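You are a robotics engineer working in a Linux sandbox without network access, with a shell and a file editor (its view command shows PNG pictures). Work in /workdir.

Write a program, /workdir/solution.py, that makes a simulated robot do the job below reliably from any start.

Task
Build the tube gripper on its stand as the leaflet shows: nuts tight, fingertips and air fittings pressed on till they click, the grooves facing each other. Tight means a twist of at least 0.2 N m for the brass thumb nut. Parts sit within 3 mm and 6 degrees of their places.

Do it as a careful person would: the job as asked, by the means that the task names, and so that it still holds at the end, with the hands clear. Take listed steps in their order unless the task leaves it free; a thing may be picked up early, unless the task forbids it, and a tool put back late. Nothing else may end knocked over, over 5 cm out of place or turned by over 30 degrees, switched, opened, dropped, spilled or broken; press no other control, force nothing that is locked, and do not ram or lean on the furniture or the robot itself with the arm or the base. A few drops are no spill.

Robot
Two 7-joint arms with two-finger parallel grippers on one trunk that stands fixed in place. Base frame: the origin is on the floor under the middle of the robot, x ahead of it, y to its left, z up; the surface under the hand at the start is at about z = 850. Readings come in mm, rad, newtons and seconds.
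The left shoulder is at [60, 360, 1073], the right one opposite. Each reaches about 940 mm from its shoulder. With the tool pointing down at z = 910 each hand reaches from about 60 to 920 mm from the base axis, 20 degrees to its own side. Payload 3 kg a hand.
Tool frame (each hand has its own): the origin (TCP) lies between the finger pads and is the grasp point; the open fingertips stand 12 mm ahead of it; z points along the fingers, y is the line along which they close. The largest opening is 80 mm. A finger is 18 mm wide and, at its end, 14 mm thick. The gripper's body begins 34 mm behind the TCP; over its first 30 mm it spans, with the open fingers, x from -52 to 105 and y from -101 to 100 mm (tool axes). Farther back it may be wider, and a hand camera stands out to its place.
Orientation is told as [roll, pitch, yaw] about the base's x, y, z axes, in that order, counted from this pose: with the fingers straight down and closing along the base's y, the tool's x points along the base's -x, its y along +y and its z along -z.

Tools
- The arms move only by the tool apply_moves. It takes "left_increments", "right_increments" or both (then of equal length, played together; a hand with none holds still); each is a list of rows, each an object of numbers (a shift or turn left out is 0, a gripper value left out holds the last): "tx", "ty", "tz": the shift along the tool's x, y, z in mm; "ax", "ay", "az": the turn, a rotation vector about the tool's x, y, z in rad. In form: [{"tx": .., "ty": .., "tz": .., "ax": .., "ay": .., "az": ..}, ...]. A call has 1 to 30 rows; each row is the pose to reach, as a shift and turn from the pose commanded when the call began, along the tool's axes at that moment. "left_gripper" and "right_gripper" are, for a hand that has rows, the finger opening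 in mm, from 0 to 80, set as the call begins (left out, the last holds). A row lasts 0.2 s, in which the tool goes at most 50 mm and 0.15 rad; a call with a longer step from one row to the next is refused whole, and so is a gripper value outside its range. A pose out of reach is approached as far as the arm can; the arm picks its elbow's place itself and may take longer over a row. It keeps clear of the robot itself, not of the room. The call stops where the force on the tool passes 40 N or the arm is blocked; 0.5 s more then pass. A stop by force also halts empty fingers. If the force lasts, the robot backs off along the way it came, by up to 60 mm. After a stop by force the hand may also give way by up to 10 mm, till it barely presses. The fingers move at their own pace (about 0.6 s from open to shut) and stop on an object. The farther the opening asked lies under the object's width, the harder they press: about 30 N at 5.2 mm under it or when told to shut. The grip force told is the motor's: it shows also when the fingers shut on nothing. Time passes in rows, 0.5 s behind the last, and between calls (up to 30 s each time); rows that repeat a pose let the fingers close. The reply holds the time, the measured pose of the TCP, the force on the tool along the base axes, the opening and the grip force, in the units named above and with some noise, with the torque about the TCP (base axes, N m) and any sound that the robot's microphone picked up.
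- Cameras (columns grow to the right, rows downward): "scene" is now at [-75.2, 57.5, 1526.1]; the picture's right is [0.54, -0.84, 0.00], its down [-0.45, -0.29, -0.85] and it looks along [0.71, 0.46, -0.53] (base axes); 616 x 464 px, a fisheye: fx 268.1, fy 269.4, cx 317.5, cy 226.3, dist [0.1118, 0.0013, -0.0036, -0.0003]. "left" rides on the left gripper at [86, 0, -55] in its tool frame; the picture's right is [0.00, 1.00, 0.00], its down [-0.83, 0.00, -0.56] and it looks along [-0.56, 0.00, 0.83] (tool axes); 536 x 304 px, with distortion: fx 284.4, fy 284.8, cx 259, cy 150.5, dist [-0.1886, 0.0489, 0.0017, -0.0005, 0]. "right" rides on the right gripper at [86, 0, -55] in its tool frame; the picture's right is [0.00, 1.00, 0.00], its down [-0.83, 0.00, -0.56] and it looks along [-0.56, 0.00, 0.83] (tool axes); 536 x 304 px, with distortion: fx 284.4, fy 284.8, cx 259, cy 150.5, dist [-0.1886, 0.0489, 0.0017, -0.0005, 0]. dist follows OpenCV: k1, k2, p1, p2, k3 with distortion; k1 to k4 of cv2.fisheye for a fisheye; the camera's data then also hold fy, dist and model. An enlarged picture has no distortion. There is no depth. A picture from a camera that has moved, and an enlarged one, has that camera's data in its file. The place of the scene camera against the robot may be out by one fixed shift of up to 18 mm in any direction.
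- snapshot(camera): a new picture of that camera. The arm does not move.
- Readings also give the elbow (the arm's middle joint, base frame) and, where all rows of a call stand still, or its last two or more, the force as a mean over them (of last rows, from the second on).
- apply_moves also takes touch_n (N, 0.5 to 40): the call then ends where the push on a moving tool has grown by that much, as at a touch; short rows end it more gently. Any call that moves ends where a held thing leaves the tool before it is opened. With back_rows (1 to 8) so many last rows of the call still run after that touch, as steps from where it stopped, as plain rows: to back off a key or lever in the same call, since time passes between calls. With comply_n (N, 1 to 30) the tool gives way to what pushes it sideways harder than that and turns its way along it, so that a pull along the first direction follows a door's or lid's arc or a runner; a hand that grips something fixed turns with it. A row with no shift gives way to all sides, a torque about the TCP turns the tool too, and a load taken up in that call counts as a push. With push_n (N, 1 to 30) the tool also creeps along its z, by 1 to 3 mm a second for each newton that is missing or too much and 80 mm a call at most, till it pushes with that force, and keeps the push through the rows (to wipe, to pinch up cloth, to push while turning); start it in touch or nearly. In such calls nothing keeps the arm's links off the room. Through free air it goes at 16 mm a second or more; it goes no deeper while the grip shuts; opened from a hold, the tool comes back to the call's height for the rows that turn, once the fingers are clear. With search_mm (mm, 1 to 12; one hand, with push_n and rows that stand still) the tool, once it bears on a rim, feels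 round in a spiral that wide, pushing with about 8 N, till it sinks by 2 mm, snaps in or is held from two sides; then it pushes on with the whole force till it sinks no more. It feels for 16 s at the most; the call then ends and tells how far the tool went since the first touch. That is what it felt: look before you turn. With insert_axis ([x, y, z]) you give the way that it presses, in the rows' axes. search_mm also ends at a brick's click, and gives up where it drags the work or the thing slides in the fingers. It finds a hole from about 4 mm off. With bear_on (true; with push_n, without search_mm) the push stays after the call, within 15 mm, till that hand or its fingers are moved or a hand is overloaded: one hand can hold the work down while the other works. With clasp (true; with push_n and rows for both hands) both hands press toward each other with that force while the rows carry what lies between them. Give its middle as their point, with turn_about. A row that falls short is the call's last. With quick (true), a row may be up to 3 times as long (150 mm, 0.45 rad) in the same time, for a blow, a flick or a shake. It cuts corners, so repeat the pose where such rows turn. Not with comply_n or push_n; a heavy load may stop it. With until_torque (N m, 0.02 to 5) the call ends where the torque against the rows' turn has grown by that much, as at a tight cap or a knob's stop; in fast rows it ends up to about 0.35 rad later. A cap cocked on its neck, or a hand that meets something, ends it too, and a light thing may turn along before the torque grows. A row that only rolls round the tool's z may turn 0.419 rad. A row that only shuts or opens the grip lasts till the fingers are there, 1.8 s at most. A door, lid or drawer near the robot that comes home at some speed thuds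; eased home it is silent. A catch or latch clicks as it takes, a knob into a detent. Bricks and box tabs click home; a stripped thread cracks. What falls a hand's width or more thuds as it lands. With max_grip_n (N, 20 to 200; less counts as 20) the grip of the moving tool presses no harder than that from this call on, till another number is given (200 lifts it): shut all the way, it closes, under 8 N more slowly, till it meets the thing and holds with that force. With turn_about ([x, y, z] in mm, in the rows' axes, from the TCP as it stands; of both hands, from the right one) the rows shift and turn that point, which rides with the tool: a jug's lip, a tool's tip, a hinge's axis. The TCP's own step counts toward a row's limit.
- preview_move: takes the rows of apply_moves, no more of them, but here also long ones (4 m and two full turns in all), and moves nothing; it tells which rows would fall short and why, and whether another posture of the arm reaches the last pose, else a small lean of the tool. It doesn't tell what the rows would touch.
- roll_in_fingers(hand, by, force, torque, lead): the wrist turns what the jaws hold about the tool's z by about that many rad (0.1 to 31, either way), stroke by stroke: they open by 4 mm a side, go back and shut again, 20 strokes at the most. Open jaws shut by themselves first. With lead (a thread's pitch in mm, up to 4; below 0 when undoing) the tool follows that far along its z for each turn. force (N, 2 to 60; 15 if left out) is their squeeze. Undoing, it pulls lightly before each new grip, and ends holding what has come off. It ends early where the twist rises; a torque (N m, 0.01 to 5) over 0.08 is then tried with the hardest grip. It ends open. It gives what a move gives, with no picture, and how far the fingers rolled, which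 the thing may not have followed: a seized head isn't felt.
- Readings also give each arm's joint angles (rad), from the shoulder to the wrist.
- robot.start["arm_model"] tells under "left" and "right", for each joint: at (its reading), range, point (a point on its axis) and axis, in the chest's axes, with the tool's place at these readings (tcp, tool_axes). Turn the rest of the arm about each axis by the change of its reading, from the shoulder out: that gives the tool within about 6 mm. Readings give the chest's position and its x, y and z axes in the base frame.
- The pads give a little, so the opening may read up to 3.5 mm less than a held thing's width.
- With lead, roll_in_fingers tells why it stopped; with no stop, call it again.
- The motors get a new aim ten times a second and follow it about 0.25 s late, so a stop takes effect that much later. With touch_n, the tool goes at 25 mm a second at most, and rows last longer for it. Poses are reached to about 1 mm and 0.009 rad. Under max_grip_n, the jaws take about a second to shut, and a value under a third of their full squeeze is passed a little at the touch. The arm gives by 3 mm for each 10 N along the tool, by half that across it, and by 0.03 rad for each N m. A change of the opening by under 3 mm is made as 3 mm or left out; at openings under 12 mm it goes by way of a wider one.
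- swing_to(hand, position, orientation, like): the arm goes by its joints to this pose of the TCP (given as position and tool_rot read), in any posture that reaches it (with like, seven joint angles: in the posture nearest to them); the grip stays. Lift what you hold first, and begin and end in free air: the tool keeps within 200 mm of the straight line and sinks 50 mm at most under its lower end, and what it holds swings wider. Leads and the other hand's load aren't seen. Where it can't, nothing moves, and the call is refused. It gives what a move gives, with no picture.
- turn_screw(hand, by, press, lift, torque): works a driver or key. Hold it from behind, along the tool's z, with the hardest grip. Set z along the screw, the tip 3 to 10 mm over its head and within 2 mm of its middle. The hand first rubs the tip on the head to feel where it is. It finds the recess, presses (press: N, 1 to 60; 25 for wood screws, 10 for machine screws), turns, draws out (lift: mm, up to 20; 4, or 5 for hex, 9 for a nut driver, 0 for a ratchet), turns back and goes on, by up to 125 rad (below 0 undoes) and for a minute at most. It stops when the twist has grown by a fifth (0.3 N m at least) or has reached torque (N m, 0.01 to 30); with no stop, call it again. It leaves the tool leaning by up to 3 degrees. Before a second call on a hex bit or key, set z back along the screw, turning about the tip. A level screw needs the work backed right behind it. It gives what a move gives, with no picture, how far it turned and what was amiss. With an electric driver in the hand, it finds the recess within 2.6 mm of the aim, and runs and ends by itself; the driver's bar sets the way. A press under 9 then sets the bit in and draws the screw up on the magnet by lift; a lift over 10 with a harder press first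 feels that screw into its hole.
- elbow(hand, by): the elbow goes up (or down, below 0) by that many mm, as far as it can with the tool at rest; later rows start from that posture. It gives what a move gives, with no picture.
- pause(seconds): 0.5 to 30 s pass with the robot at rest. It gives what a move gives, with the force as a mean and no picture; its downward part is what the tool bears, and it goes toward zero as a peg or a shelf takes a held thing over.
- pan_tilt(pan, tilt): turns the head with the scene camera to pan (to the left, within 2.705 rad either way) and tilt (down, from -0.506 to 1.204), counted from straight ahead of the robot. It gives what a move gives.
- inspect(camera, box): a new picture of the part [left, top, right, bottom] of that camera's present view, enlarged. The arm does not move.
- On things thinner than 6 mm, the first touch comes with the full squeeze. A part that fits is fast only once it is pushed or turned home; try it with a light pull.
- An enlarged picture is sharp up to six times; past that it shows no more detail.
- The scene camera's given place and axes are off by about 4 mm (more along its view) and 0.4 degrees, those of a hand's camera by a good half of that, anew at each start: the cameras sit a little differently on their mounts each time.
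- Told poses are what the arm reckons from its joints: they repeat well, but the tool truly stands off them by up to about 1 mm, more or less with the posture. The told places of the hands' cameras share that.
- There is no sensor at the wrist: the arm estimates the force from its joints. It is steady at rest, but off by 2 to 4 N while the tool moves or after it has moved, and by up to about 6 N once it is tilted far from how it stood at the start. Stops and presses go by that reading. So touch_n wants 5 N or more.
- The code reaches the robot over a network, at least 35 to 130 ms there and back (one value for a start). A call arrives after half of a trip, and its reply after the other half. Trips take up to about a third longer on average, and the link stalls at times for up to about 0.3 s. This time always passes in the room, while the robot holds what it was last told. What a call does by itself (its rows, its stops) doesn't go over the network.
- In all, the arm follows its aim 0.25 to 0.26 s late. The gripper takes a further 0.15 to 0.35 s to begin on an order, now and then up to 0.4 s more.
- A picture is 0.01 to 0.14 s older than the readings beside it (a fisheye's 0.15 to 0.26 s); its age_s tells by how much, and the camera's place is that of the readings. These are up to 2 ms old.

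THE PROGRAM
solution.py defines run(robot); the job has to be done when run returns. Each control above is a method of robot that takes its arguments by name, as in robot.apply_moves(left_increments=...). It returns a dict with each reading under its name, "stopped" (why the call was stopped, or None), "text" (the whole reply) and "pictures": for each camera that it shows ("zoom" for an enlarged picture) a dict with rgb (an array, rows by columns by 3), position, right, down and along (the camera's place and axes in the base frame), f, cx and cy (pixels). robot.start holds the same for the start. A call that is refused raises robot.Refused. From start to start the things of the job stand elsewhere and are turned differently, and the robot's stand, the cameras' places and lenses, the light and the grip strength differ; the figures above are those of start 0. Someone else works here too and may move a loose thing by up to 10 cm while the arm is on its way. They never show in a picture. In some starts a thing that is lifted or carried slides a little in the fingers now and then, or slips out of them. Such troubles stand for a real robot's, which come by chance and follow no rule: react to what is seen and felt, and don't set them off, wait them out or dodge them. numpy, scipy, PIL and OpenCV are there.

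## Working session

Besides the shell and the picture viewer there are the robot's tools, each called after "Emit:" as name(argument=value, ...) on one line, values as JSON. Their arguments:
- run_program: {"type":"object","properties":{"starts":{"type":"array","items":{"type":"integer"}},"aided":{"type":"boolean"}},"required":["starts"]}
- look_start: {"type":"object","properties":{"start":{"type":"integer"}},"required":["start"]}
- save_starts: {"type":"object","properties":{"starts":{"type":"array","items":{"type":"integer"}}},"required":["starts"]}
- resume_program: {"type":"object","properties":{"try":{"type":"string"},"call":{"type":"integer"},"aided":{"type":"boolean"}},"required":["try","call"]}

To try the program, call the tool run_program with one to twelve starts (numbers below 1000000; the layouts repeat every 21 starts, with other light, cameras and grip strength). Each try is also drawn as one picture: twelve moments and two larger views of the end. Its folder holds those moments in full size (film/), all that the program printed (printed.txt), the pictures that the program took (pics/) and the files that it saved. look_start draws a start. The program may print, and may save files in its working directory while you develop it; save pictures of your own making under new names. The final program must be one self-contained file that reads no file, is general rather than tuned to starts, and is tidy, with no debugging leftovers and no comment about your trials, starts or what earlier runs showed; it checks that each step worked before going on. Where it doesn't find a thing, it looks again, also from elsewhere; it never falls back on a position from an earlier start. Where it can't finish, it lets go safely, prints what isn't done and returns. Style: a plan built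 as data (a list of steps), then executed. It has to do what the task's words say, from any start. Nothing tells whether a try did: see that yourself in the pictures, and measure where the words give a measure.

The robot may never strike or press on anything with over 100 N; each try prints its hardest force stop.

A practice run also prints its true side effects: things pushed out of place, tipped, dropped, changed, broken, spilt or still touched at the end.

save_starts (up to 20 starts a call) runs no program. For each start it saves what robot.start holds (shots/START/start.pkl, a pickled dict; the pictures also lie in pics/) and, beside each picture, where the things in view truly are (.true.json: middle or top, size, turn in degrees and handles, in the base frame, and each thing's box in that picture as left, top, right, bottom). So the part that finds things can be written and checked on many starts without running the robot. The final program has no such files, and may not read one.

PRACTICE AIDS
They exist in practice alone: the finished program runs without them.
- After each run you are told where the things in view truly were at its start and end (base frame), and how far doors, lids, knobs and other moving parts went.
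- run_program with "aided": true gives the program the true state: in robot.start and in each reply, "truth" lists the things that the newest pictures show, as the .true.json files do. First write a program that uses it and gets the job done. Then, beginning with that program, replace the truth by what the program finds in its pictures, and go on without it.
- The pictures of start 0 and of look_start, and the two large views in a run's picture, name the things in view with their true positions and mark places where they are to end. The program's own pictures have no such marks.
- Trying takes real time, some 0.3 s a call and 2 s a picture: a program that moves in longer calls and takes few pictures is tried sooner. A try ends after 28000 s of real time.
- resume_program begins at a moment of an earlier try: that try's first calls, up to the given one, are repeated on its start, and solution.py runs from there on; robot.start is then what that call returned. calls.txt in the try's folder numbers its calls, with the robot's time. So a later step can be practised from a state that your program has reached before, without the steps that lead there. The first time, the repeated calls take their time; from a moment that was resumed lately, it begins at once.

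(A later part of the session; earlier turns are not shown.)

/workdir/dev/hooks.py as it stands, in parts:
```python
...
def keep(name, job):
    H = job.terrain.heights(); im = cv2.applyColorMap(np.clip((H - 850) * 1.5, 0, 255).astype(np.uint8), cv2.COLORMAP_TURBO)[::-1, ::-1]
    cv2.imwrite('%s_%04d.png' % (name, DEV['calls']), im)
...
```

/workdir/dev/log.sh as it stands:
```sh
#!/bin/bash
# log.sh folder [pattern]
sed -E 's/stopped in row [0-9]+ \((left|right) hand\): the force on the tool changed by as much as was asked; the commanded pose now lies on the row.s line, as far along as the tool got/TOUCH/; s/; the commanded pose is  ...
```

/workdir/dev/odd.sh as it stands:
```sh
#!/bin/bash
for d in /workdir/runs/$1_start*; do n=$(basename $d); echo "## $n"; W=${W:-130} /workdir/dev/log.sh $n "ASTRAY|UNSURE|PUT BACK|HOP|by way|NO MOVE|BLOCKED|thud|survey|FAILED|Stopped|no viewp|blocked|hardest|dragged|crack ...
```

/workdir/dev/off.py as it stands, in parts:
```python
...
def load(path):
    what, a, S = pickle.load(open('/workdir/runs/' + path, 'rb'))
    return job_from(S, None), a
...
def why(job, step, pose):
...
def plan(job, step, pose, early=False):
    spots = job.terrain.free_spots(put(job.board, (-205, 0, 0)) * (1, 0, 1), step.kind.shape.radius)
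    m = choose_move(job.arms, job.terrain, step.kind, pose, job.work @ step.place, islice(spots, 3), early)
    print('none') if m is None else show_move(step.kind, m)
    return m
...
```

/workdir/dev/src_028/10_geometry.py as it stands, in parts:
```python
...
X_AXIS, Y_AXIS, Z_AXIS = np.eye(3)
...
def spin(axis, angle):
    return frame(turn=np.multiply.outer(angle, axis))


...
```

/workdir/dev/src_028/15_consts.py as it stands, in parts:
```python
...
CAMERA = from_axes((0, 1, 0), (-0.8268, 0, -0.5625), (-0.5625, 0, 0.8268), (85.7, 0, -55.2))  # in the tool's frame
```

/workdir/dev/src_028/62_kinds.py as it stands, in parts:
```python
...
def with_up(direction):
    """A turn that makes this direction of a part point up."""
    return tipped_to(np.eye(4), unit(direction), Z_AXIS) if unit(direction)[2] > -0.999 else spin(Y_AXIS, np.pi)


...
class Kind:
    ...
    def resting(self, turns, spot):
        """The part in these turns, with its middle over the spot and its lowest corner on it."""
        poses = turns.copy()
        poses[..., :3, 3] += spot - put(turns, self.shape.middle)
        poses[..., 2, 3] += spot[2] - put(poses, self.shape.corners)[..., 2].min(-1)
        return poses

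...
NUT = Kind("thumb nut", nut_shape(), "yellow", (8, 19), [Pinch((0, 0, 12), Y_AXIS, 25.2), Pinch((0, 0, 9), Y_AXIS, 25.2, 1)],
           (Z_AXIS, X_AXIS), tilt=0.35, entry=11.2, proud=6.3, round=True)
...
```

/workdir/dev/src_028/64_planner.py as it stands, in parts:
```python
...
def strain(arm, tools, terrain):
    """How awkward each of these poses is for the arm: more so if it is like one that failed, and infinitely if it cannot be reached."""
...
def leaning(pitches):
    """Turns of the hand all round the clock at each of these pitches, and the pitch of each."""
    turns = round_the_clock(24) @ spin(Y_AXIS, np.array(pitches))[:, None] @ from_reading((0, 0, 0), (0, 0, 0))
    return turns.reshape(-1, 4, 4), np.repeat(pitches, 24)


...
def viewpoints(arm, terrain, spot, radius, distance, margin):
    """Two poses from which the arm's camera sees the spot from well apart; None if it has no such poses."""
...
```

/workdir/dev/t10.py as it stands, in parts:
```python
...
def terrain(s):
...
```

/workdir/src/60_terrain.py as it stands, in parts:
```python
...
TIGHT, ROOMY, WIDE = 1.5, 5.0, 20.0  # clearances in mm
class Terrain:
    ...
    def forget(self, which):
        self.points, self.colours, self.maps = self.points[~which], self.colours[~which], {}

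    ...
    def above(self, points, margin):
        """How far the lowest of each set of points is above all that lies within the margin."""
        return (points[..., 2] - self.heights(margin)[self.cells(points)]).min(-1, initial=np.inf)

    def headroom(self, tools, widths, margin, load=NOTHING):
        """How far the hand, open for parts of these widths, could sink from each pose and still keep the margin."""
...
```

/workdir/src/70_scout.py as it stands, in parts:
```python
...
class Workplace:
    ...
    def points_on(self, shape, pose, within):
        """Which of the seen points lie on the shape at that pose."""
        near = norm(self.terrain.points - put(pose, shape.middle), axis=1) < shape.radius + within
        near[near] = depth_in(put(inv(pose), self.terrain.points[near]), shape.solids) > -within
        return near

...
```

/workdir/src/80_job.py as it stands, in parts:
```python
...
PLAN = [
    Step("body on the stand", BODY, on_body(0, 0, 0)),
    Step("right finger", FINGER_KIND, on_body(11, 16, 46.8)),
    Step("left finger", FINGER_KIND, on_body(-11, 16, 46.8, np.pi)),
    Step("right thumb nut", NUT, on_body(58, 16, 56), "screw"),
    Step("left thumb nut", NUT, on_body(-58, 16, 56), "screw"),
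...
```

Emit:
run_program(starts=[36,37,38,40,48,60,43,49,42])

```text
start 36: the program ran to its end; ended at 1744 s after 1081 calls; force stops 0; side effects: none; picture: runs/029_start36/film.png
truly, at the start (base frame, mm): service stand middle [618.0, 160.0, 873.0], turned -90.0 degrees; gripper body middle [684.0, 463.0, 891.0], turned 51.0 degrees; gripper finger middle [424.0, 378.0, 859.0], turned 144.0 degrees; jaw sensor middle [537.0, -130.0, 879.0], turned -8.0 degrees; gripper finger middle [453.0, 246.0, 877.0], turned -147.0 degrees; jaw sensor middle [464.0, 32.0, 871.0], turned -7.0 degrees; grooved fingertip middle [720.0, 34.0, 869.0], turned -47.0 degrees; brass thumb nut middle [756.0, 202.0, 858.0], turned -4.0 degrees; air fitting middle [523.0, 54.0, 865.0], turned -7.0 degrees; grooved fingertip middle [761.0, -74.0, 861.0], turned -150.0 degrees; brass thumb nut middle [661.0, -39.0, 866.0], turned -149.0 degrees; air fitting middle [526.0, 150.0, 865.0], turned -61.0 degrees; gripper kit board middle [610.0, 160.0, 860.0], turned -90.0 degrees
truly, at the end (base frame, mm): service stand middle [619.0, 161.0, 873.0], turned -90.0 degrees; gripper body middle [615.0, 161.0, 908.0], turned -90.0 degrees; gripper finger middle [631.0, 200.0, 949.0], turned 91.0 degrees; jaw sensor middle [589.0, 107.0, 900.0], turned 38.0 degrees; gripper finger middle [631.0, 122.0, 949.0], turned -91.0 degrees; jaw sensor middle [590.0, 215.0, 900.0], turned 36.0 degrees; grooved fingertip middle [632.0, 174.0, 975.0], turned 89.0 degrees; brass thumb nut middle [631.0, 219.0, 939.0], turned -66.0 degrees; air fitting middle [589.0, 179.0, 898.0], turned 145.0 degrees; grooved fingertip middle [632.0, 148.0, 975.0], turned -90.0 degrees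; brass thumb nut middle [631.0, 103.0, 939.0], turned -180.0 degrees; air fitting middle [589.0, 143.0, 898.0], turned -155.0 degrees; cream tube rack middle [535.0, 690.0, 881.0], turned -90.0 degrees; lab beaker middle [680.0, 640.0, 897.0], turned -70.0 degrees
The gripper is built.

start 37: the program ran to its end; ended at 1408 s after 899 calls; force stops 0; side effects: none; picture: runs/029_start37/film.png
truly, at the start (base frame, mm): service stand middle [677.0, 97.0, 873.0], turned -89.0 degrees; gripper body middle [712.0, 421.0, 890.0], turned -177.0 degrees; gripper finger middle [586.0, 392.0, 885.0], turned -8.0 degrees; jaw sensor middle [568.0, 178.0, 879.0], turned 38.0 degrees; gripper finger middle [549.0, 322.0, 885.0], turned -162.0 degrees; jaw sensor middle [515.0, -62.0, 871.0], turned -38.0 degrees; grooved fingertip middle [754.0, -106.0, 869.0], turned 96.0 degrees; brass thumb nut middle [668.0, -60.0, 866.0], turned -72.0 degrees; air fitting middle [571.0, 64.0, 865.0], turned 46.0 degrees; grooved fingertip middle [787.0, 136.0, 869.0], turned 30.0 degrees; brass thumb nut middle [813.0, -101.0, 858.0], turned 48.0 degrees; air fitting middle [550.0, 14.0, 865.0], turned 18.0 degrees; gripper kit board middle [669.0, 97.0, 860.0], turned -89.0 degrees; blank tube middle [571.0, 576.0, 905.0], turned -90.0 degrees; sample tube middle [571.0, 628.0, 905.0], turned -90.0 degrees; glass test tube middle [597.0, 627.0, 905.0], turned -90.0 degrees
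truly, at the end (base frame, mm): service stand middle [677.0, 97.0, 873.0], turned -89.0 degrees; gripper body middle [673.0, 97.0, 908.0], turned -89.0 degrees; gripper finger middle [690.0, 59.0, 949.0], turned -89.0 degrees; jaw sensor middle [649.0, 43.0, 900.0], turned 16.0 degrees; gripper finger middle [689.0, 136.0, 949.0], turned 92.0 degrees; jaw sensor middle [646.0, 150.0, 900.0], turned -47.0 degrees; grooved fingertip middle [690.0, 84.0, 975.0], turned -89.0 degrees; brass thumb nut middle [691.0, 39.0, 939.0], turned -86.0 degrees; air fitting middle [647.0, 115.0, 898.0], turned -170.0 degrees; grooved fingertip middle [690.0, 111.0, 975.0], turned 90.0 degrees; brass thumb nut middle [688.0, 155.0, 939.0], turned 54.0 degrees; air fitting middle [648.0, 79.0, 898.0], turned -140.0 degrees; blank tube middle [571.0, 576.0, 905.0], turned -90.0 degrees; sample tube middle [571.0, 628.0, 905.0], turned -90.0 degrees; glass test tube middle [597.0, 627.0, 905.0], turned -90.0 degrees; cream tube rack middle [585.0, 640.0, 881.0], turned -90.0 degrees
The gripper is built.

start 38: the program ran to its end; ended at 1558 s after 939 calls; force stops 0; side effects: none; picture: runs/029_start38/film.png
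truly, at the start (base frame, mm): service stand middle [741.0, 213.0, 873.0], turned -92.0 degrees; gripper body middle [786.0, 461.0, 891.0], turned 44.0 degrees; gripper finger middle [630.0, 305.0, 885.0], turned 93.0 degrees; jaw sensor middle [742.0, -93.0, 879.0], turned -29.0 degrees; gripper finger middle [585.0, 524.0, 859.0], turned 65.0 degrees; jaw sensor middle [570.0, 86.0, 871.0], turned 26.0 degrees; grooved fingertip middle [728.0, 4.0, 869.0], turned -103.0 degrees; brass thumb nut middle [865.0, -3.0, 863.0], turned -95.0 degrees; air fitting middle [616.0, 21.0, 865.0], turned -164.0 degrees; grooved fingertip middle [762.0, 40.0, 869.0], turned 144.0 degrees; brass thumb nut middle [729.0, 89.0, 866.0], turned -108.0 degrees; air fitting middle [486.0, -124.0, 857.0], turned 33.0 degrees; gripper kit board middle [733.0, 214.0, 860.0], turned -92.0 degrees; gripper leaflet middle [999.0, 257.0, 983.0], turned -89.0 degrees
truly, at the end (base frame, mm): service stand middle [742.0, 214.0, 873.0], turned -92.0 degrees; gripper body middle [738.0, 213.0, 908.0], turned -92.0 degrees; gripper finger middle [753.0, 174.0, 949.0], turned -92.0 degrees; jaw sensor middle [710.0, 160.0, 900.0], turned 9.0 degrees; gripper finger middle [755.0, 252.0, 949.0], turned 89.0 degrees; jaw sensor middle [714.0, 268.0, 900.0], turned 59.0 degrees; grooved fingertip middle [755.0, 226.0, 975.0], turned 87.0 degrees; brass thumb nut middle [756.0, 271.0, 939.0], turned -152.0 degrees; air fitting middle [713.0, 232.0, 898.0], turned -166.0 degrees; grooved fingertip middle [754.0, 199.0, 975.0], turned -92.0 degrees; brass thumb nut middle [752.0, 155.0, 939.0], turned -116.0 degrees; air fitting middle [712.0, 196.0, 898.0], turned 8.0 degrees
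truly, parts that move: left glassware cupboard door turns from 0 (shut) to 108 (open) degrees: 0 at the start, 0 to 0 on the way, 0 at the end
The gripper is built.

start 40: the program ran to its end; ended at 1458 s after 940 calls; force stops 0; side effects: none; picture: runs/029_start40/film.png
truly, at the start (base frame, mm): service stand middle [618.0, 160.0, 873.0], turned -90.0 degrees; gripper body middle [609.0, 357.0, 891.0], turned 65.0 degrees; gripper finger middle [638.0, 532.0, 877.0], turned 21.0 degrees; jaw sensor middle [577.0, -198.0, 871.0], turned 51.0 degrees; gripper finger middle [508.0, 86.0, 885.0], turned -103.0 degrees; jaw sensor middle [584.0, -18.0, 879.0], turned 78.0 degrees; grooved fingertip middle [766.0, 167.0, 861.0], turned 105.0 degrees; brass thumb nut middle [760.0, -9.0, 858.0], turned -34.0 degrees; air fitting middle [512.0, -100.0, 865.0], turned 27.0 degrees; grooved fingertip middle [690.0, -100.0, 869.0], turned 25.0 degrees; brass thumb nut middle [777.0, -101.0, 858.0], turned 25.0 degrees; air fitting middle [534.0, 220.0, 865.0], turned -57.0 degrees; gripper kit board middle [610.0, 160.0, 860.0], turned -90.0 degrees; gripper leaflet middle [903.0, 239.0, 983.0], turned -90.0 degrees
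truly, at the end (base frame, mm): service stand middle [618.0, 160.0, 873.0], turned -90.0 degrees; gripper body middle [614.0, 160.0, 908.0], turned -90.0 degrees; gripper finger middle [631.0, 199.0, 949.0], turned 92.0 degrees; jaw sensor middle [588.0, 106.0, 900.0], turned 98.0 degrees; gripper finger middle [630.0, 121.0, 949.0], turned -91.0 degrees; jaw sensor middle [589.0, 214.0, 900.0], turned -18.0 degrees; grooved fingertip middle [631.0, 174.0, 975.0], turned 90.0 degrees; brass thumb nut middle [630.0, 218.0, 939.0], turned -95.0 degrees; air fitting middle [588.0, 178.0, 898.0], turned 120.0 degrees; grooved fingertip middle [631.0, 146.0, 975.0], turned -91.0 degrees; brass thumb nut middle [630.0, 102.0, 939.0], turned 93.0 degrees; air fitting middle [588.0, 142.0, 898.0], turned 180.0 degrees; cream tube rack middle [535.0, 690.0, 881.0], turned -90.0 degrees; lab beaker middle [680.0, 640.0, 897.0], turned -70.0 degrees
The gripper is built.

start 48: the program ran to its end; ended at 2198 s after 1295 calls; force stops 0; side effects: none; picture: runs/029_start48/film.png
truly, at the start (base frame, mm): service stand middle [668.0, -40.0, 873.0], turned -90.0 degrees; gripper body middle [729.0, 152.0, 891.0], turned -70.0 degrees; gripper finger middle [513.0, 227.0, 877.0], turned 77.0 degrees; jaw sensor middle [553.0, -1.0, 879.0], turned 167.0 degrees; gripper finger middle [600.0, 332.0, 877.0], turned 33.0 degrees; jaw sensor middle [593.0, -348.0, 879.0], turned 40.0 degrees; grooved fingertip middle [816.0, -73.0, 861.0], turned 108.0 degrees; brass thumb nut middle [831.0, -290.0, 858.0], turned 116.0 degrees; air fitting middle [510.0, 139.0, 857.0], turned 6.0 degrees; grooved fingertip middle [771.0, 13.0, 869.0], turned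 99.0 degrees; brass thumb nut middle [679.0, -281.0, 866.0], turned 83.0 degrees; air fitting middle [565.0, -154.0, 865.0], turned 92.0 degrees; blank tube middle [571.0, 426.0, 905.0], turned -90.0 degrees; gripper kit board middle [660.0, -40.0, 860.0], turned -90.0 degrees; glass test tube middle [597.0, 477.0, 905.0], turned -90.0 degrees; sample tube middle [571.0, 478.0, 905.0], turned -90.0 degrees
truly, at the end (base frame, mm): service stand middle [668.0, -40.0, 873.0], turned -90.0 degrees; gripper body middle [665.0, -40.0, 908.0], turned -90.0 degrees; gripper finger middle [681.0, -79.0, 949.0], turned -90.0 degrees; jaw sensor middle [638.0, 14.0, 900.0], turned -154.0 degrees; gripper finger middle [680.0, -1.0, 949.0], turned 91.0 degrees; jaw sensor middle [639.0, -94.0, 900.0], turned 24.0 degrees; grooved fingertip middle [681.0, -53.0, 975.0], turned -90.0 degrees; brass thumb nut middle [681.0, -98.0, 939.0], turned 116.0 degrees; air fitting middle [639.0, -58.0, 898.0], turned -167.0 degrees; grooved fingertip middle [681.0, -27.0, 975.0], turned 90.0 degrees; brass thumb nut middle [680.0, 18.0, 939.0], turned 83.0 degrees; air fitting middle [638.0, -22.0, 898.0], turned -151.0 degrees; sample tube middle [571.0, 478.0, 905.0], turned -90.0 degrees; blank tube middle [571.0, 426.0, 905.0], turned -90.0 degrees; glass test tube middle [597.0, 477.0, 905.0], turned -90.0 degrees; cream tube rack middle [585.0, 490.0, 881.0], turned -90.0 degrees
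The gripper is built.

start 60: the program ran to its end; ended at 1742 s after 1127 calls; force stops 0; side effects: none; picture: runs/029_start60/film.png
truly, at the start (base frame, mm): service stand middle [652.0, 188.0, 873.0], turned -90.0 degrees; gripper body middle [707.0, 436.0, 891.0], turned -123.0 degrees; gripper finger middle [557.0, 463.0, 885.0], turned -5.0 degrees; jaw sensor middle [610.0, -88.0, 879.0], turned -114.0 degrees; gripper finger middle [541.0, 155.0, 885.0], turned 127.0 degrees; jaw sensor middle [565.0, 85.0, 879.0], turned 155.0 degrees; grooved fingertip middle [643.0, -6.0, 869.0], turned -92.0 degrees; brass thumb nut middle [742.0, 177.0, 866.0], turned -174.0 degrees; air fitting middle [508.0, 5.0, 857.0], turned 161.0 degrees; grooved fingertip middle [800.0, 216.0, 861.0], turned 69.0 degrees; brass thumb nut middle [777.0, -2.0, 861.0], turned -53.0 degrees; air fitting middle [553.0, 288.0, 865.0], turned 8.0 degrees; gripper kit board middle [644.0, 188.0, 860.0], turned -90.0 degrees; blank tube middle [571.0, 626.0, 905.0], turned -90.0 degrees; glass test tube middle [597.0, 677.0, 905.0], turned -90.0 degrees
truly, at the end (base frame, mm): service stand middle [652.0, 187.0, 873.0], turned -90.0 degrees; gripper body middle [648.0, 187.0, 908.0], turned -90.0 degrees; gripper finger middle [664.0, 149.0, 949.0], turned -90.0 degrees; jaw sensor middle [622.0, 241.0, 900.0], turned -99.0 degrees; gripper finger middle [664.0, 226.0, 949.0], turned 90.0 degrees; jaw sensor middle [623.0, 133.0, 900.0], turned 140.0 degrees; grooved fingertip middle [664.0, 174.0, 975.0], turned -90.0 degrees; brass thumb nut middle [664.0, 129.0, 939.0], turned -59.0 degrees; air fitting middle [622.0, 169.0, 898.0], turned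 -33.0 degrees; grooved fingertip middle [664.0, 201.0, 975.0], turned 90.0 degrees; brass thumb nut middle [664.0, 245.0, 939.0], turned -59.0 degrees; air fitting middle [622.0, 205.0, 898.0], turned 139.0 degrees; blank tube middle [571.0, 626.0, 905.0], turned -90.0 degrees; sample tube middle [571.0, 678.0, 905.0], turned -90.0 degrees; glass test tube middle [597.0, 677.0, 905.0], turned -90.0 degrees; cream tube rack middle [585.0, 690.0, 881.0], turned -90.0 degrees
The gripper is built.

start 43: the program ran to its end; ended at 1765 s after 1062 calls; force stops 0; side effects: none; picture: runs/029_start43/film.png
truly, at the start (base frame, mm): service stand middle [664.0, 109.0, 873.0], turned -91.0 degrees; gripper body middle [738.0, 354.0, 891.0], turned -148.0 degrees; gripper finger middle [588.0, 243.0, 885.0], turned 40.0 degrees; jaw sensor middle [551.0, -133.0, 879.0], turned -109.0 degrees; gripper finger middle [493.0, 350.0, 859.0], turned 111.0 degrees; jaw sensor middle [538.0, 69.0, 879.0], turned -136.0 degrees; grooved fingertip middle [757.0, 89.0, 869.0], turned 102.0 degrees; brass thumb nut middle [640.0, -73.0, 866.0], turned -81.0 degrees; air fitting middle [596.0, -250.0, 857.0], turned 160.0 degrees; grooved fingertip middle [774.0, -1.0, 869.0], turned 106.0 degrees; brass thumb nut middle [836.0, -67.0, 858.0], turned 110.0 degrees; air fitting middle [566.0, -186.0, 865.0], turned 48.0 degrees; gripper kit board middle [656.0, 109.0, 860.0], turned -91.0 degrees; gripper leaflet middle [936.0, 204.0, 983.0], turned -91.0 degrees; blank tube middle [571.0, 576.0, 905.0], turned -90.0 degrees
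truly, at the end (base frame, mm): service stand middle [664.0, 109.0, 873.0], turned -91.0 degrees; gripper body middle [659.0, 109.0, 908.0], turned -90.0 degrees; gripper finger middle [676.0, 148.0, 949.0], turned 91.0 degrees; jaw sensor middle [634.0, 163.0, 900.0], turned 16.0 degrees; gripper finger middle [676.0, 70.0, 949.0], turned -91.0 degrees; jaw sensor middle [633.0, 55.0, 900.0], turned -118.0 degrees; grooved fingertip middle [676.0, 122.0, 975.0], turned 89.0 degrees; brass thumb nut middle [675.0, 51.0, 939.0], turned -101.0 degrees; air fitting middle [633.0, 127.0, 898.0], turned 148.0 degrees; grooved fingertip middle [676.0, 96.0, 975.0], turned -91.0 degrees; brass thumb nut middle [676.0, 167.0, 939.0], turned 53.0 degrees; air fitting middle [633.0, 91.0, 898.0], turned -169.0 degrees; blank tube middle [571.0, 576.0, 905.0], turned -90.0 degrees; sample tube middle [571.0, 628.0, 905.0], turned -90.0 degrees; glass test tube middle [597.0, 627.0, 905.0], turned -90.0 degrees; cream tube rack middle [585.0, 640.0, 881.0], turned -90.0 degrees
The gripper is built.

start 49: the program ran to its end; ended at 1181 s after 777 calls; force stops 0; side effects: none; picture: runs/029_start49/film.png
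truly, at the start (base frame, mm): service stand middle [718.0, 60.0, 873.0], turned -90.0 degrees; gripper body middle [793.0, 365.0, 891.0], turned -79.0 degrees; gripper finger middle [552.0, 174.0, 859.0], turned 86.0 degrees; jaw sensor middle [689.0, -184.0, 879.0], turned -14.0 degrees; gripper finger middle [582.0, 334.0, 886.0], turned 29.0 degrees; jaw sensor middle [643.0, -313.0, 871.0], turned -155.0 degrees; grooved fingertip middle [823.0, -177.0, 869.0], turned 25.0 degrees; brass thumb nut middle [817.0, 90.0, 866.0], turned 1.0 degrees; air fitting middle [632.0, 147.0, 865.0], turned -20.0 degrees; grooved fingertip middle [799.0, -94.0, 869.0], turned 85.0 degrees; brass thumb nut middle [832.0, -25.0, 866.0], turned -50.0 degrees; air fitting middle [705.0, -236.0, 865.0], turned 45.0 degrees; gripper kit board middle [710.0, 60.0, 860.0], turned -90.0 degrees
truly, at the end (base frame, mm): service stand middle [719.0, 60.0, 873.0], turned -90.0 degrees; gripper body middle [714.0, 60.0, 908.0], turned -90.0 degrees; gripper finger middle [730.0, 21.0, 949.0], turned -91.0 degrees; jaw sensor middle [689.0, -184.0, 879.0], turned -14.0 degrees; gripper finger middle [730.0, 100.0, 949.0], turned 90.0 degrees; jaw sensor middle [643.0, -313.0, 871.0], turned -155.0 degrees; grooved fingertip middle [823.0, -177.0, 869.0], turned 25.0 degrees; brass thumb nut middle [731.0, 3.0, 939.0], turned -8.0 degrees; air fitting middle [632.0, 147.0, 865.0], turned -20.0 degrees; grooved fingertip middle [799.0, -93.0, 869.0], turned 85.0 degrees; brass thumb nut middle [869.0, 20.0, 863.0], turned -31.0 degrees; air fitting middle [705.0, -236.0, 865.0], turned 45.0 degrees; blank tube middle [621.0, 526.0, 905.0], turned -90.0 degrees; cream tube rack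 middle [635.0, 590.0, 881.0], turned -90.0 degrees
Stopped: found no thumb nut that a hand could take
Not done: left thumb nut, right fingertip, left fingertip, right air fitting, left air fitting, right jaw sensor, left jaw sensor

start 42: the program ran to its end; ended at 1706 s after 1055 calls; force stops 0; side effects: none; picture: runs/029_start42/film.png
truly, at the start (base frame, mm): service stand middle [782.0, 154.0, 873.0], turned -89.0 degrees; gripper body middle [840.0, 390.0, 891.0], turned -22.0 degrees; gripper finger middle [609.0, 423.0, 877.0], turned 99.0 degrees; jaw sensor middle [739.0, -145.0, 879.0], turned -31.0 degrees; gripper finger middle [660.0, 144.0, 885.0], turned 121.0 degrees; jaw sensor middle [619.0, -85.0, 871.0], turned -56.0 degrees; grooved fingertip middle [785.0, -53.0, 869.0], turned -79.0 degrees; brass thumb nut middle [798.0, -124.0, 866.0], turned 55.0 degrees; air fitting middle [683.0, 88.0, 865.0], turned 68.0 degrees; grooved fingertip middle [761.0, 18.0, 869.0], turned -174.0 degrees; brass thumb nut middle [879.0, 154.0, 866.0], turned 101.0 degrees; air fitting middle [850.0, -146.0, 865.0], turned -94.0 degrees; gripper kit board middle [774.0, 154.0, 860.0], turned -89.0 degrees
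truly, at the end (base frame, mm): service stand middle [782.0, 154.0, 873.0], turned -89.0 degrees; gripper body middle [778.0, 154.0, 908.0], turned -89.0 degrees; gripper finger middle [795.0, 115.0, 949.0], turned -89.0 degrees; jaw sensor middle [753.0, 100.0, 900.0], turned -24.0 degrees; gripper finger middle [794.0, 193.0, 949.0], turned 92.0 degrees; jaw sensor middle [752.0, 208.0, 900.0], turned -50.0 degrees; grooved fingertip middle [795.0, 141.0, 975.0], turned -89.0 degrees; brass thumb nut middle [794.0, 212.0, 939.0], turned 37.0 degrees; air fitting middle [752.0, 172.0, 898.0], turned -139.0 degrees; grooved fingertip middle [795.0, 167.0, 975.0], turned 91.0 degrees; brass thumb nut middle [795.0, 96.0, 939.0], turned -4.0 degrees; air fitting middle [752.0, 136.0, 898.0], turned 167.0 degrees; blank tube middle [671.0, 626.0, 905.0], turned -90.0 degrees; sample tube middle [671.0, 678.0, 905.0], turned -90.0 degrees
The gripper is built.
```

```bash
cd /workdir; W=210 dev/log.sh 029_start49 | awk '$1>=400' | head -90
```

```text
 400 664s lower TOUCH [-0.47 -0.04 6.94] [0.9, -0.3, 0.4]
 403 666s work 0.68 score 379 at [719.1 59.6 917.5] up [-0. 0. 1.] low 859.2 d [0.17 0.18 -0.01] [-0. 0. 0.] deg
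 403 666s seat thumb nut 0.78 score 53 at [731.8 1.5 945.3] up [-0. 0. 1.] low 937.2 d [0.08 -0.18 6.3 ] [0.2 -0.3 -0. ] deg
 411 678s nut thumb nut 0.74 score 45 col 0.92 at [731.4 1.2 945.9] up [0. 0. 1.] low 937.9 d [-0.37 -0.47 0.65] [-0.1 -0.2 -0. ] deg
 430 706s nut thumb nut 0.77 score 49 col 0.92 at [731.5 1.4 944.8] up [0. 0. 1.] low 936.8 d [0.14 0.18 -1.12] [-0.1 -0. -0. ] deg
 450 735s nut thumb nut 0.79 score 52 col 0.92 at [731.4 1.2 943.5] up [0. 0. 1.] low 935.5 d [-0.09 -0.12 -1.27] [0.1 0. 0. ] deg
 470 764s nut thumb nut 0.74 score 45 col 0.92 at [731.7 1.6 942.7] up [0. 0.01 1. ] low 934.7 d [0.28 0.35 -0.84] [0.1 -0.1 0. ] deg
 490 794s nut thumb nut 0.75 score 47 col 0.92 at [731.8 1.7 941.5] up [0. 0. 1.] low 933.4 d [0.08 0.1 -1.25] [-0.1 0.1 -0. ] deg
 510 824s nut thumb nut 0.77 score 49 col 0.92 at [731.8 1.7 940.1] up [0. 0.01 1. ] low 932.1 d [0.03 0.04 -1.31] [-0. -0.1 0. ] deg
 530 851s nut thumb nut 0.77 score 49 col 0.92 at [731.5 1.4 940. ] up [0. 0.01 1. ] low 931.9 d [-0.28 -0.35 -0.17] [0. -0.1 0. ] deg
 532 855s proof stopped in row 5 (right hand): the torque grew by the amount asked 0.33
 535 858s ===== left thumb nut
 535 858s likely thumb nut [(0.51, [865.0, 22.0]), (0.33, [690.0, -197.0]), (0.18, [631.0, 158.0]), (0.01, [711.0, -243.0])]
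 535 858s no viewpoints [864.65 21.75 862.93]
 546 877s likely thumb nut [(0.54, [868.0, 19.0]), (0.29, [688.0, -199.0]), (0.18, [631.0, 158.0]), (0.03, [711.0, -243.0])]
 560 902s examine right thumb nut 0.31 score -11 col 0.02 at [669.6 -194.1 870.4] up [0.85 0.13 0.51] low 857.6 UNSURE
 560 902s likely thumb nut [(0.54, [868.0, 19.0]), (0.18, [631.0, 158.0]), (0.01, [710.0, -245.0])]
 565 914s swung right [-0.21 -0.58 -0.07 2.3 -0.04 1.42 -0.26]
 576 928s examine left thumb nut 0.31 score -12 col 0.02 at [641. 143. 870.9] up [0.82 -0.09 0.56] low 858.2 UNSURE
 576 928s likely thumb nut [(0.54, [868.0, 19.0]), (0.13, [634.0, 156.0]), (0.01, [710.0, -245.0])]
 613 973s swung left [-0.21 -0.58 -0.07 2.3 -0.04 1.42 -0.26]
 645 1001s survey [709.55 59.61 858.99] 0.35 104932
 645 1001s likely thumb nut [(0.09, [633.0, 158.0]), (0.06, [841.0, -39.0]), (0.01, [712.0, -245.0])]
 656 1018s examine right thumb nut 0.32 score -11 col 0.02 at [828.5 -26.1 864.8] up [0.95 0. 0.33] low 851.6 UNSURE
 656 1018s likely thumb nut [(0.48, [869.0, 17.0]), (0.09, [633.0, 158.0]), (0.01, [712.0, -245.0])]
 665 1034s examine right thumb nut 0.41 score 2 col 0.22 at [704. -240.7 864.5] up [0.88 0.01 0.47] low 851.5 UNSURE
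 665 1034s likely thumb nut [(0.48, [869.0, 17.0]), (0.1, [711.0, -243.0]), (0.09, [633.0, 158.0])]
 734 1105s survey [709.71 58.98 858.99] 0.24 109080
 734 1105s likely thumb nut [(0.36, [863.0, 21.0]), (0.29, [841.0, -43.0]), (0.27, [905.0, -107.0]), (0.11, [635.0, 155.0])]
 744 1120s examine right thumb nut 0.32 score -10 col 0.02 at [885.2 -115.3 858.1] up [0.72 -0.12 0.68] low 846.3 UNSURE
 744 1120s likely thumb nut [(0.46, [870.0, 26.0]), (0.11, [635.0, 155.0]), (0.01, [711.0, -245.0])]
 744 1120s no viewpoints [869.81 26.03 861.9 ]
 744 1120s likely thumb nut [(0.46, [870.0, 26.0]), (0.11, [635.0, 155.0]), (0.01, [711.0, -245.0])]
 758 1145s examine left thumb nut 0.32 score -11 col 0.02 at [631.6 137.6 871.1] up [0.98 -0.01 -0.2 ] low 857.2 UNSURE
 758 1145s likely thumb nut [(0.46, [870.0, 26.0]), (0.23, [635.0, 157.0]), (0.01, [711.0, -245.0])]
 772 1168s examine right thumb nut 0.45 score 5 col 0.14 at [702.2 -234. 862.8] up [0.96 -0.15 0.22] low 849.8 UNSURE
 772 1168s likely thumb nut [(0.46, [870.0, 26.0]), (0.23, [635.0, 157.0]), (0.1, [711.0, -245.0])]
 772 1168s FAILED left thumb nut
 777 1181s swung right [-0.21 -0.58 -0.07 2.3 -0.04 1.42 -0.26]
Stopped: found no thumb nut that a hand could take
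Not done: left thumb nut, right fingertip, left fingertip, right air fitting, left air fitting, right jaw sensor, left jaw sensor
```

```bash
cd /workdir; N=22 W=140 dev/odd.sh 029
```

```text
## 029_start36
 151 216s ASTRAY (array([646.73, 397.49, 927.9 ]),)
 795 1259s ASTRAY (array([519.61, 146.94, 910.72]),)
1030 1667s ASTRAY (array([514.81, 110.98, 927.12]),)
1040 1678s examine left jaw sensor 0.39 score -2 col 0.02 at [498.8 111.4 863.7] up [1. 0. -0.01] low 856.8 UNSURE
## 029_start37
 187 292s ASTRAY (array([570.2 , 330.31, 926.16]),)
 406 619s ASTRAY (array([634.82, -49.71, 914.78]),)
 416 630s examine right thumb nut 0.34 score -8 col 0.02 at [613.7 -48.4 873.3] up [0.91 -0.2 0.38] low 860.4 UNSURE
 447 685s ASTRAY (array([668.88, -58.21, 938.43]),)
## 029_start38
## 029_start40
 252 400s pregrasp thumb nut 0.01 score -54 col 0.04 at [777.9 -98.3 859.1] up [-0.02 -0. 1. ] low 850.9 d [-0.07 3.04 -0.08] [0. 0. -0.] de
 252 400s ASTRAY (array([777.97, -101.34, 859.13]),)
 262 412s examine right thumb nut 0.08 score -37 col 0.02 at [754.7 -88.5 865.4] up [0.95 0.02 0.31] low 852.2 UNSURE
## 029_start42
 140 214s examine left thumb nut 0.44 score 5 at [917.2 56.2 865.7] up [0.54 0.03 -0.84] low 852.2 UNSURE
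 241 404s NO MOVE
## 029_start43
 335 579s pregrasp thumb nut 0.02 score -52 col 0.04 at [641.5 -75.3 867.4] up [0. -0. 1.] low 859.3 d [0.13 -2.45 0.32] [-0. 0. -0.] deg UN
 335 579s ASTRAY (array([641.36, -72.9 , 867.05]),)
 345 592s examine right thumb nut 0.25 score -17 col 0.02 at [619.6 -66.4 873.2] up [0.91 -0.01 0.42] low 860.1 UNSURE
## 029_start48
 107 151s pregrasp fingertip 0.20 score -22 col 0.20 at [773.9 11.5 869.9] up [-0. 0. 1.] low 858.9 d [3.55 0.29 -0.1 ] [-0. 0. -0.2] deg UN
 107 151s ASTRAY (array([770.32, 11.19, 870.03]),)
 118 166s examine left fingertip 0.34 score -9 col 0.06 at [787.3 -3.7 870.2] up [0.01 -1. -0.01] low 860.1 UNSURE
 248 395s ASTRAY (array([668.54, 46.14, 934.4 ]),)
 351 594s ASTRAY (array([678.8, -23.8, 988.3]),)
 365 618s NO MOVE
 369 638s dragged [-15.22 -36.74 0. ] None
 380 650s NO MOVE
 384 670s dragged [-28.12 -28.12 0. ] None
 395 682s NO MOVE
 400 704s dragged [-28.12 -28.12 0. ] None
 411 716s NO MOVE
 415 736s dragged [-28.12 -28.12 0. ] None
 426 748s NO MOVE
 431 770s dragged [-28.12 -28.12 0. ] None
 442 782s NO MOVE
 446 803s dragged [-15.22 -36.74 0. ] None
 457 815s NO MOVE
 462 836s dragged [-28.12 -28.12 0. ] None
 473 848s NO MOVE
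 477 869s dragged [-15.22 -36.74 0. ] None
 488 882s NO MOVE
## 029_start49
 255 388s no viewpoints [1058.11 -224.59 870.59]
 345 573s ASTRAY (array([714.89, 9.62, 1005.44]),)
 535 858s no viewpoints [864.65 21.75 862.93]
 560 902s examine right thumb nut 0.31 score -11 col 0.02 at [669.6 -194.1 870.4] up [0.85 0.13 0.51] low 857.6 UNSURE
 576 928s examine left thumb nut 0.31 score -12 col 0.02 at [641. 143. 870.9] up [0.82 -0.09 0.56] low 858.2 UNSURE
 645 1001s survey [709.55 59.61 858.99] 0.35 104932
 656 1018s examine right thumb nut 0.32 score -11 col 0.02 at [828.5 -26.1 864.8] up [0.95 0. 0.33] low 851.6 UNSURE
 665 1034s examine right thumb nut 0.41 score 2 col 0.22 at [704. -240.7 864.5] up [0.88 0.01 0.47] low 851.5 UNSURE
 734 1105s survey [709.71 58.98 858.99] 0.24 109080
 744 1120s examine right thumb nut 0.32 score -10 col 0.02 at [885.2 -115.3 858.1] up [0.72 -0.12 0.68] low 846.3 UNSURE
 744 1120s no viewpoints [869.81 26.03 861.9 ]
 758 1145s examine left thumb nut 0.32 score -11 col 0.02 at [631.6 137.6 871.1] up [0.98 -0.01 -0.2 ] low 857.2 UNSURE
 772 1168s examine right thumb nut 0.45 score 5 col 0.14 at [702.2 -234. 862.8] up [0.96 -0.15 0.22] low 849.8 UNSURE
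 772 1168s FAILED left thumb nut
Stopped: found no thumb nut that a hand could take
## 029_start60
 239 373s ASTRAY (array([677.78, -0.37, 914.96]),)
 249 384s examine right thumb nut 0.30 score -13 col 0.02 at [657.2 -9.8 874.1] up [-0.81 0.01 0.59] low 861.6 UNSURE
 437 654s examine left thumb nut 0.47 score 10 col 0.18 at [508.8 6.6 870.6] up [0.87 0. 0.49] low 857.6 UNSURE
 447 670s examine left thumb nut 0.43 score 4 col 0.02 at [843.7 45.7 860.7] up [0.72 -0.07 -0.69] low 846.1 UNSURE
 456 685s examine left thumb nut 0.37 score -4 col 0.06 at [541.6 288.7 873.1] up [0.89 0. 0.46] low 860.1 UNSURE
 523 756s survey [643.52 186.68 858.99] -0.27 100071
 881 1316s NO MOVE
 888 1334s dragged [-27.66 0. 0. ] None
```

```bash
cd /workdir/dev; ls ../runs/029_start49/state; cat > t33.py <<'E'
from off import *
job,a=load('029_start49/state/0772_stuck.pkl')
keep('/tmp/t',job)
spot=np.array([869,20,863.])
for arm in job.arms:
  for dist,margin in ((175+1.3*15,WIDE),(195,ROOMY),(240,WIDE),(290,WIDE),(290,ROOMY),(340,WIDE)):
    tools, pitches = leaning((0.3, 0.1, -0.1, -0.35))
    along = (tools @ CAMERA)[:, :3, 2]
    tools[:, :3, 3] = spot - dist * along - (tools @ CAMERA)[:, :3, 3]
    rays = spot - np.arange(1.2 * 15, dist, 4)[:, None] * along[:, None]
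    s=strain(arm, tools, job.terrain); h=job.terrain.headroom(tools, 80, margin)>0; r=job.terrain.above(rays, ROOMY) >= 0
    print(arm.side,dist,margin,'reach',np.isfinite(s).sum(),'free',h.sum(),'both',(np.isfinite(s)&h).sum(),'sight',(np.isfinite(s)&h&r).sum(), viewpoints(arm,job.terrain,spot,15,dist,margin) is not None)
kind=NUT
pose=kind.resting(spin(Z_AXIS,np.radians(-31))@with_up(X_AXIS),np.array([869,20,851.]))
job.terrain.forget(job.points_on(kind.shape,pose,9))
for ang in (0,45,90,135):
    pose=kind.resting(spin(Z_AXIS,np.radians(ang))@with_up(X_AXIS),np.array([869,20,851.]))
    print(ang); why(job,PLAN[4],pose); plan(job,PLAN[4],pose)
E
python t33.py; python - <<'E'
import cv2
im=cv2.imread('/tmp/t_0000.png'); cv2.imwrite('/tmp/m.png',cv2.resize(im[0:350,350:950],None,fx=2,fy=2,interpolation=cv2.INTER_NEAREST))
E
```

```text
0089_step.pkl
0119_step.pkl
0141_step.pkl
0158_step.pkl
0187_over.pkl
0191_step.pkl
0251_over.pkl
0255_step.pkl
0315_over.pkl
0319_step.pkl
0399_over.pkl
0535_step.pkl
0772_stuck.pkl
left 194.5 20.0 reach 6 free 13 both 0 sight 0 False
left 195 5.0 reach 6 free 22 both 2 sight 2 True
left 240 20.0 reach 8 free 29 both 3 sight 2 True
left 290 20.0 reach 12 free 54 both 12 sight 11 True
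left 290 5.0 reach 12 free 65 both 12 sight 11 True
left 340 20.0 reach 14 free 66 both 14 sight 13 True
right 194.5 20.0 reach 5 free 13 both 0 sight 0 False
right 195 5.0 reach 5 free 22 both 2 sight 1 True
right 240 20.0 reach 6 free 29 both 4 sight 2 True
right 290 20.0 reach 9 free 54 both 9 sight 6 True
right 290 5.0 reach 9 free 65 both 9 sight 6 True
right 340 20.0 reach 12 free 66 both 12 sight 8 True
0
take left 0 min inf {}
take right 0 min inf {}
seat left 176 min 0.0 many
seat right 0 min inf {}
none
45
take left 0 min inf {}
take right 0 min inf {}
seat left 176 min 0.0 many
seat right 0 min inf {}
none
90
take left 0 min inf {}
take right 0 min inf {}
seat left 176 min 0.0 many
seat right 0 min inf {}
none
135
take left 0 min inf {}
take right 0 min inf {}
seat left 176 min 0.0 many
seat right 0 min inf {}
none
```

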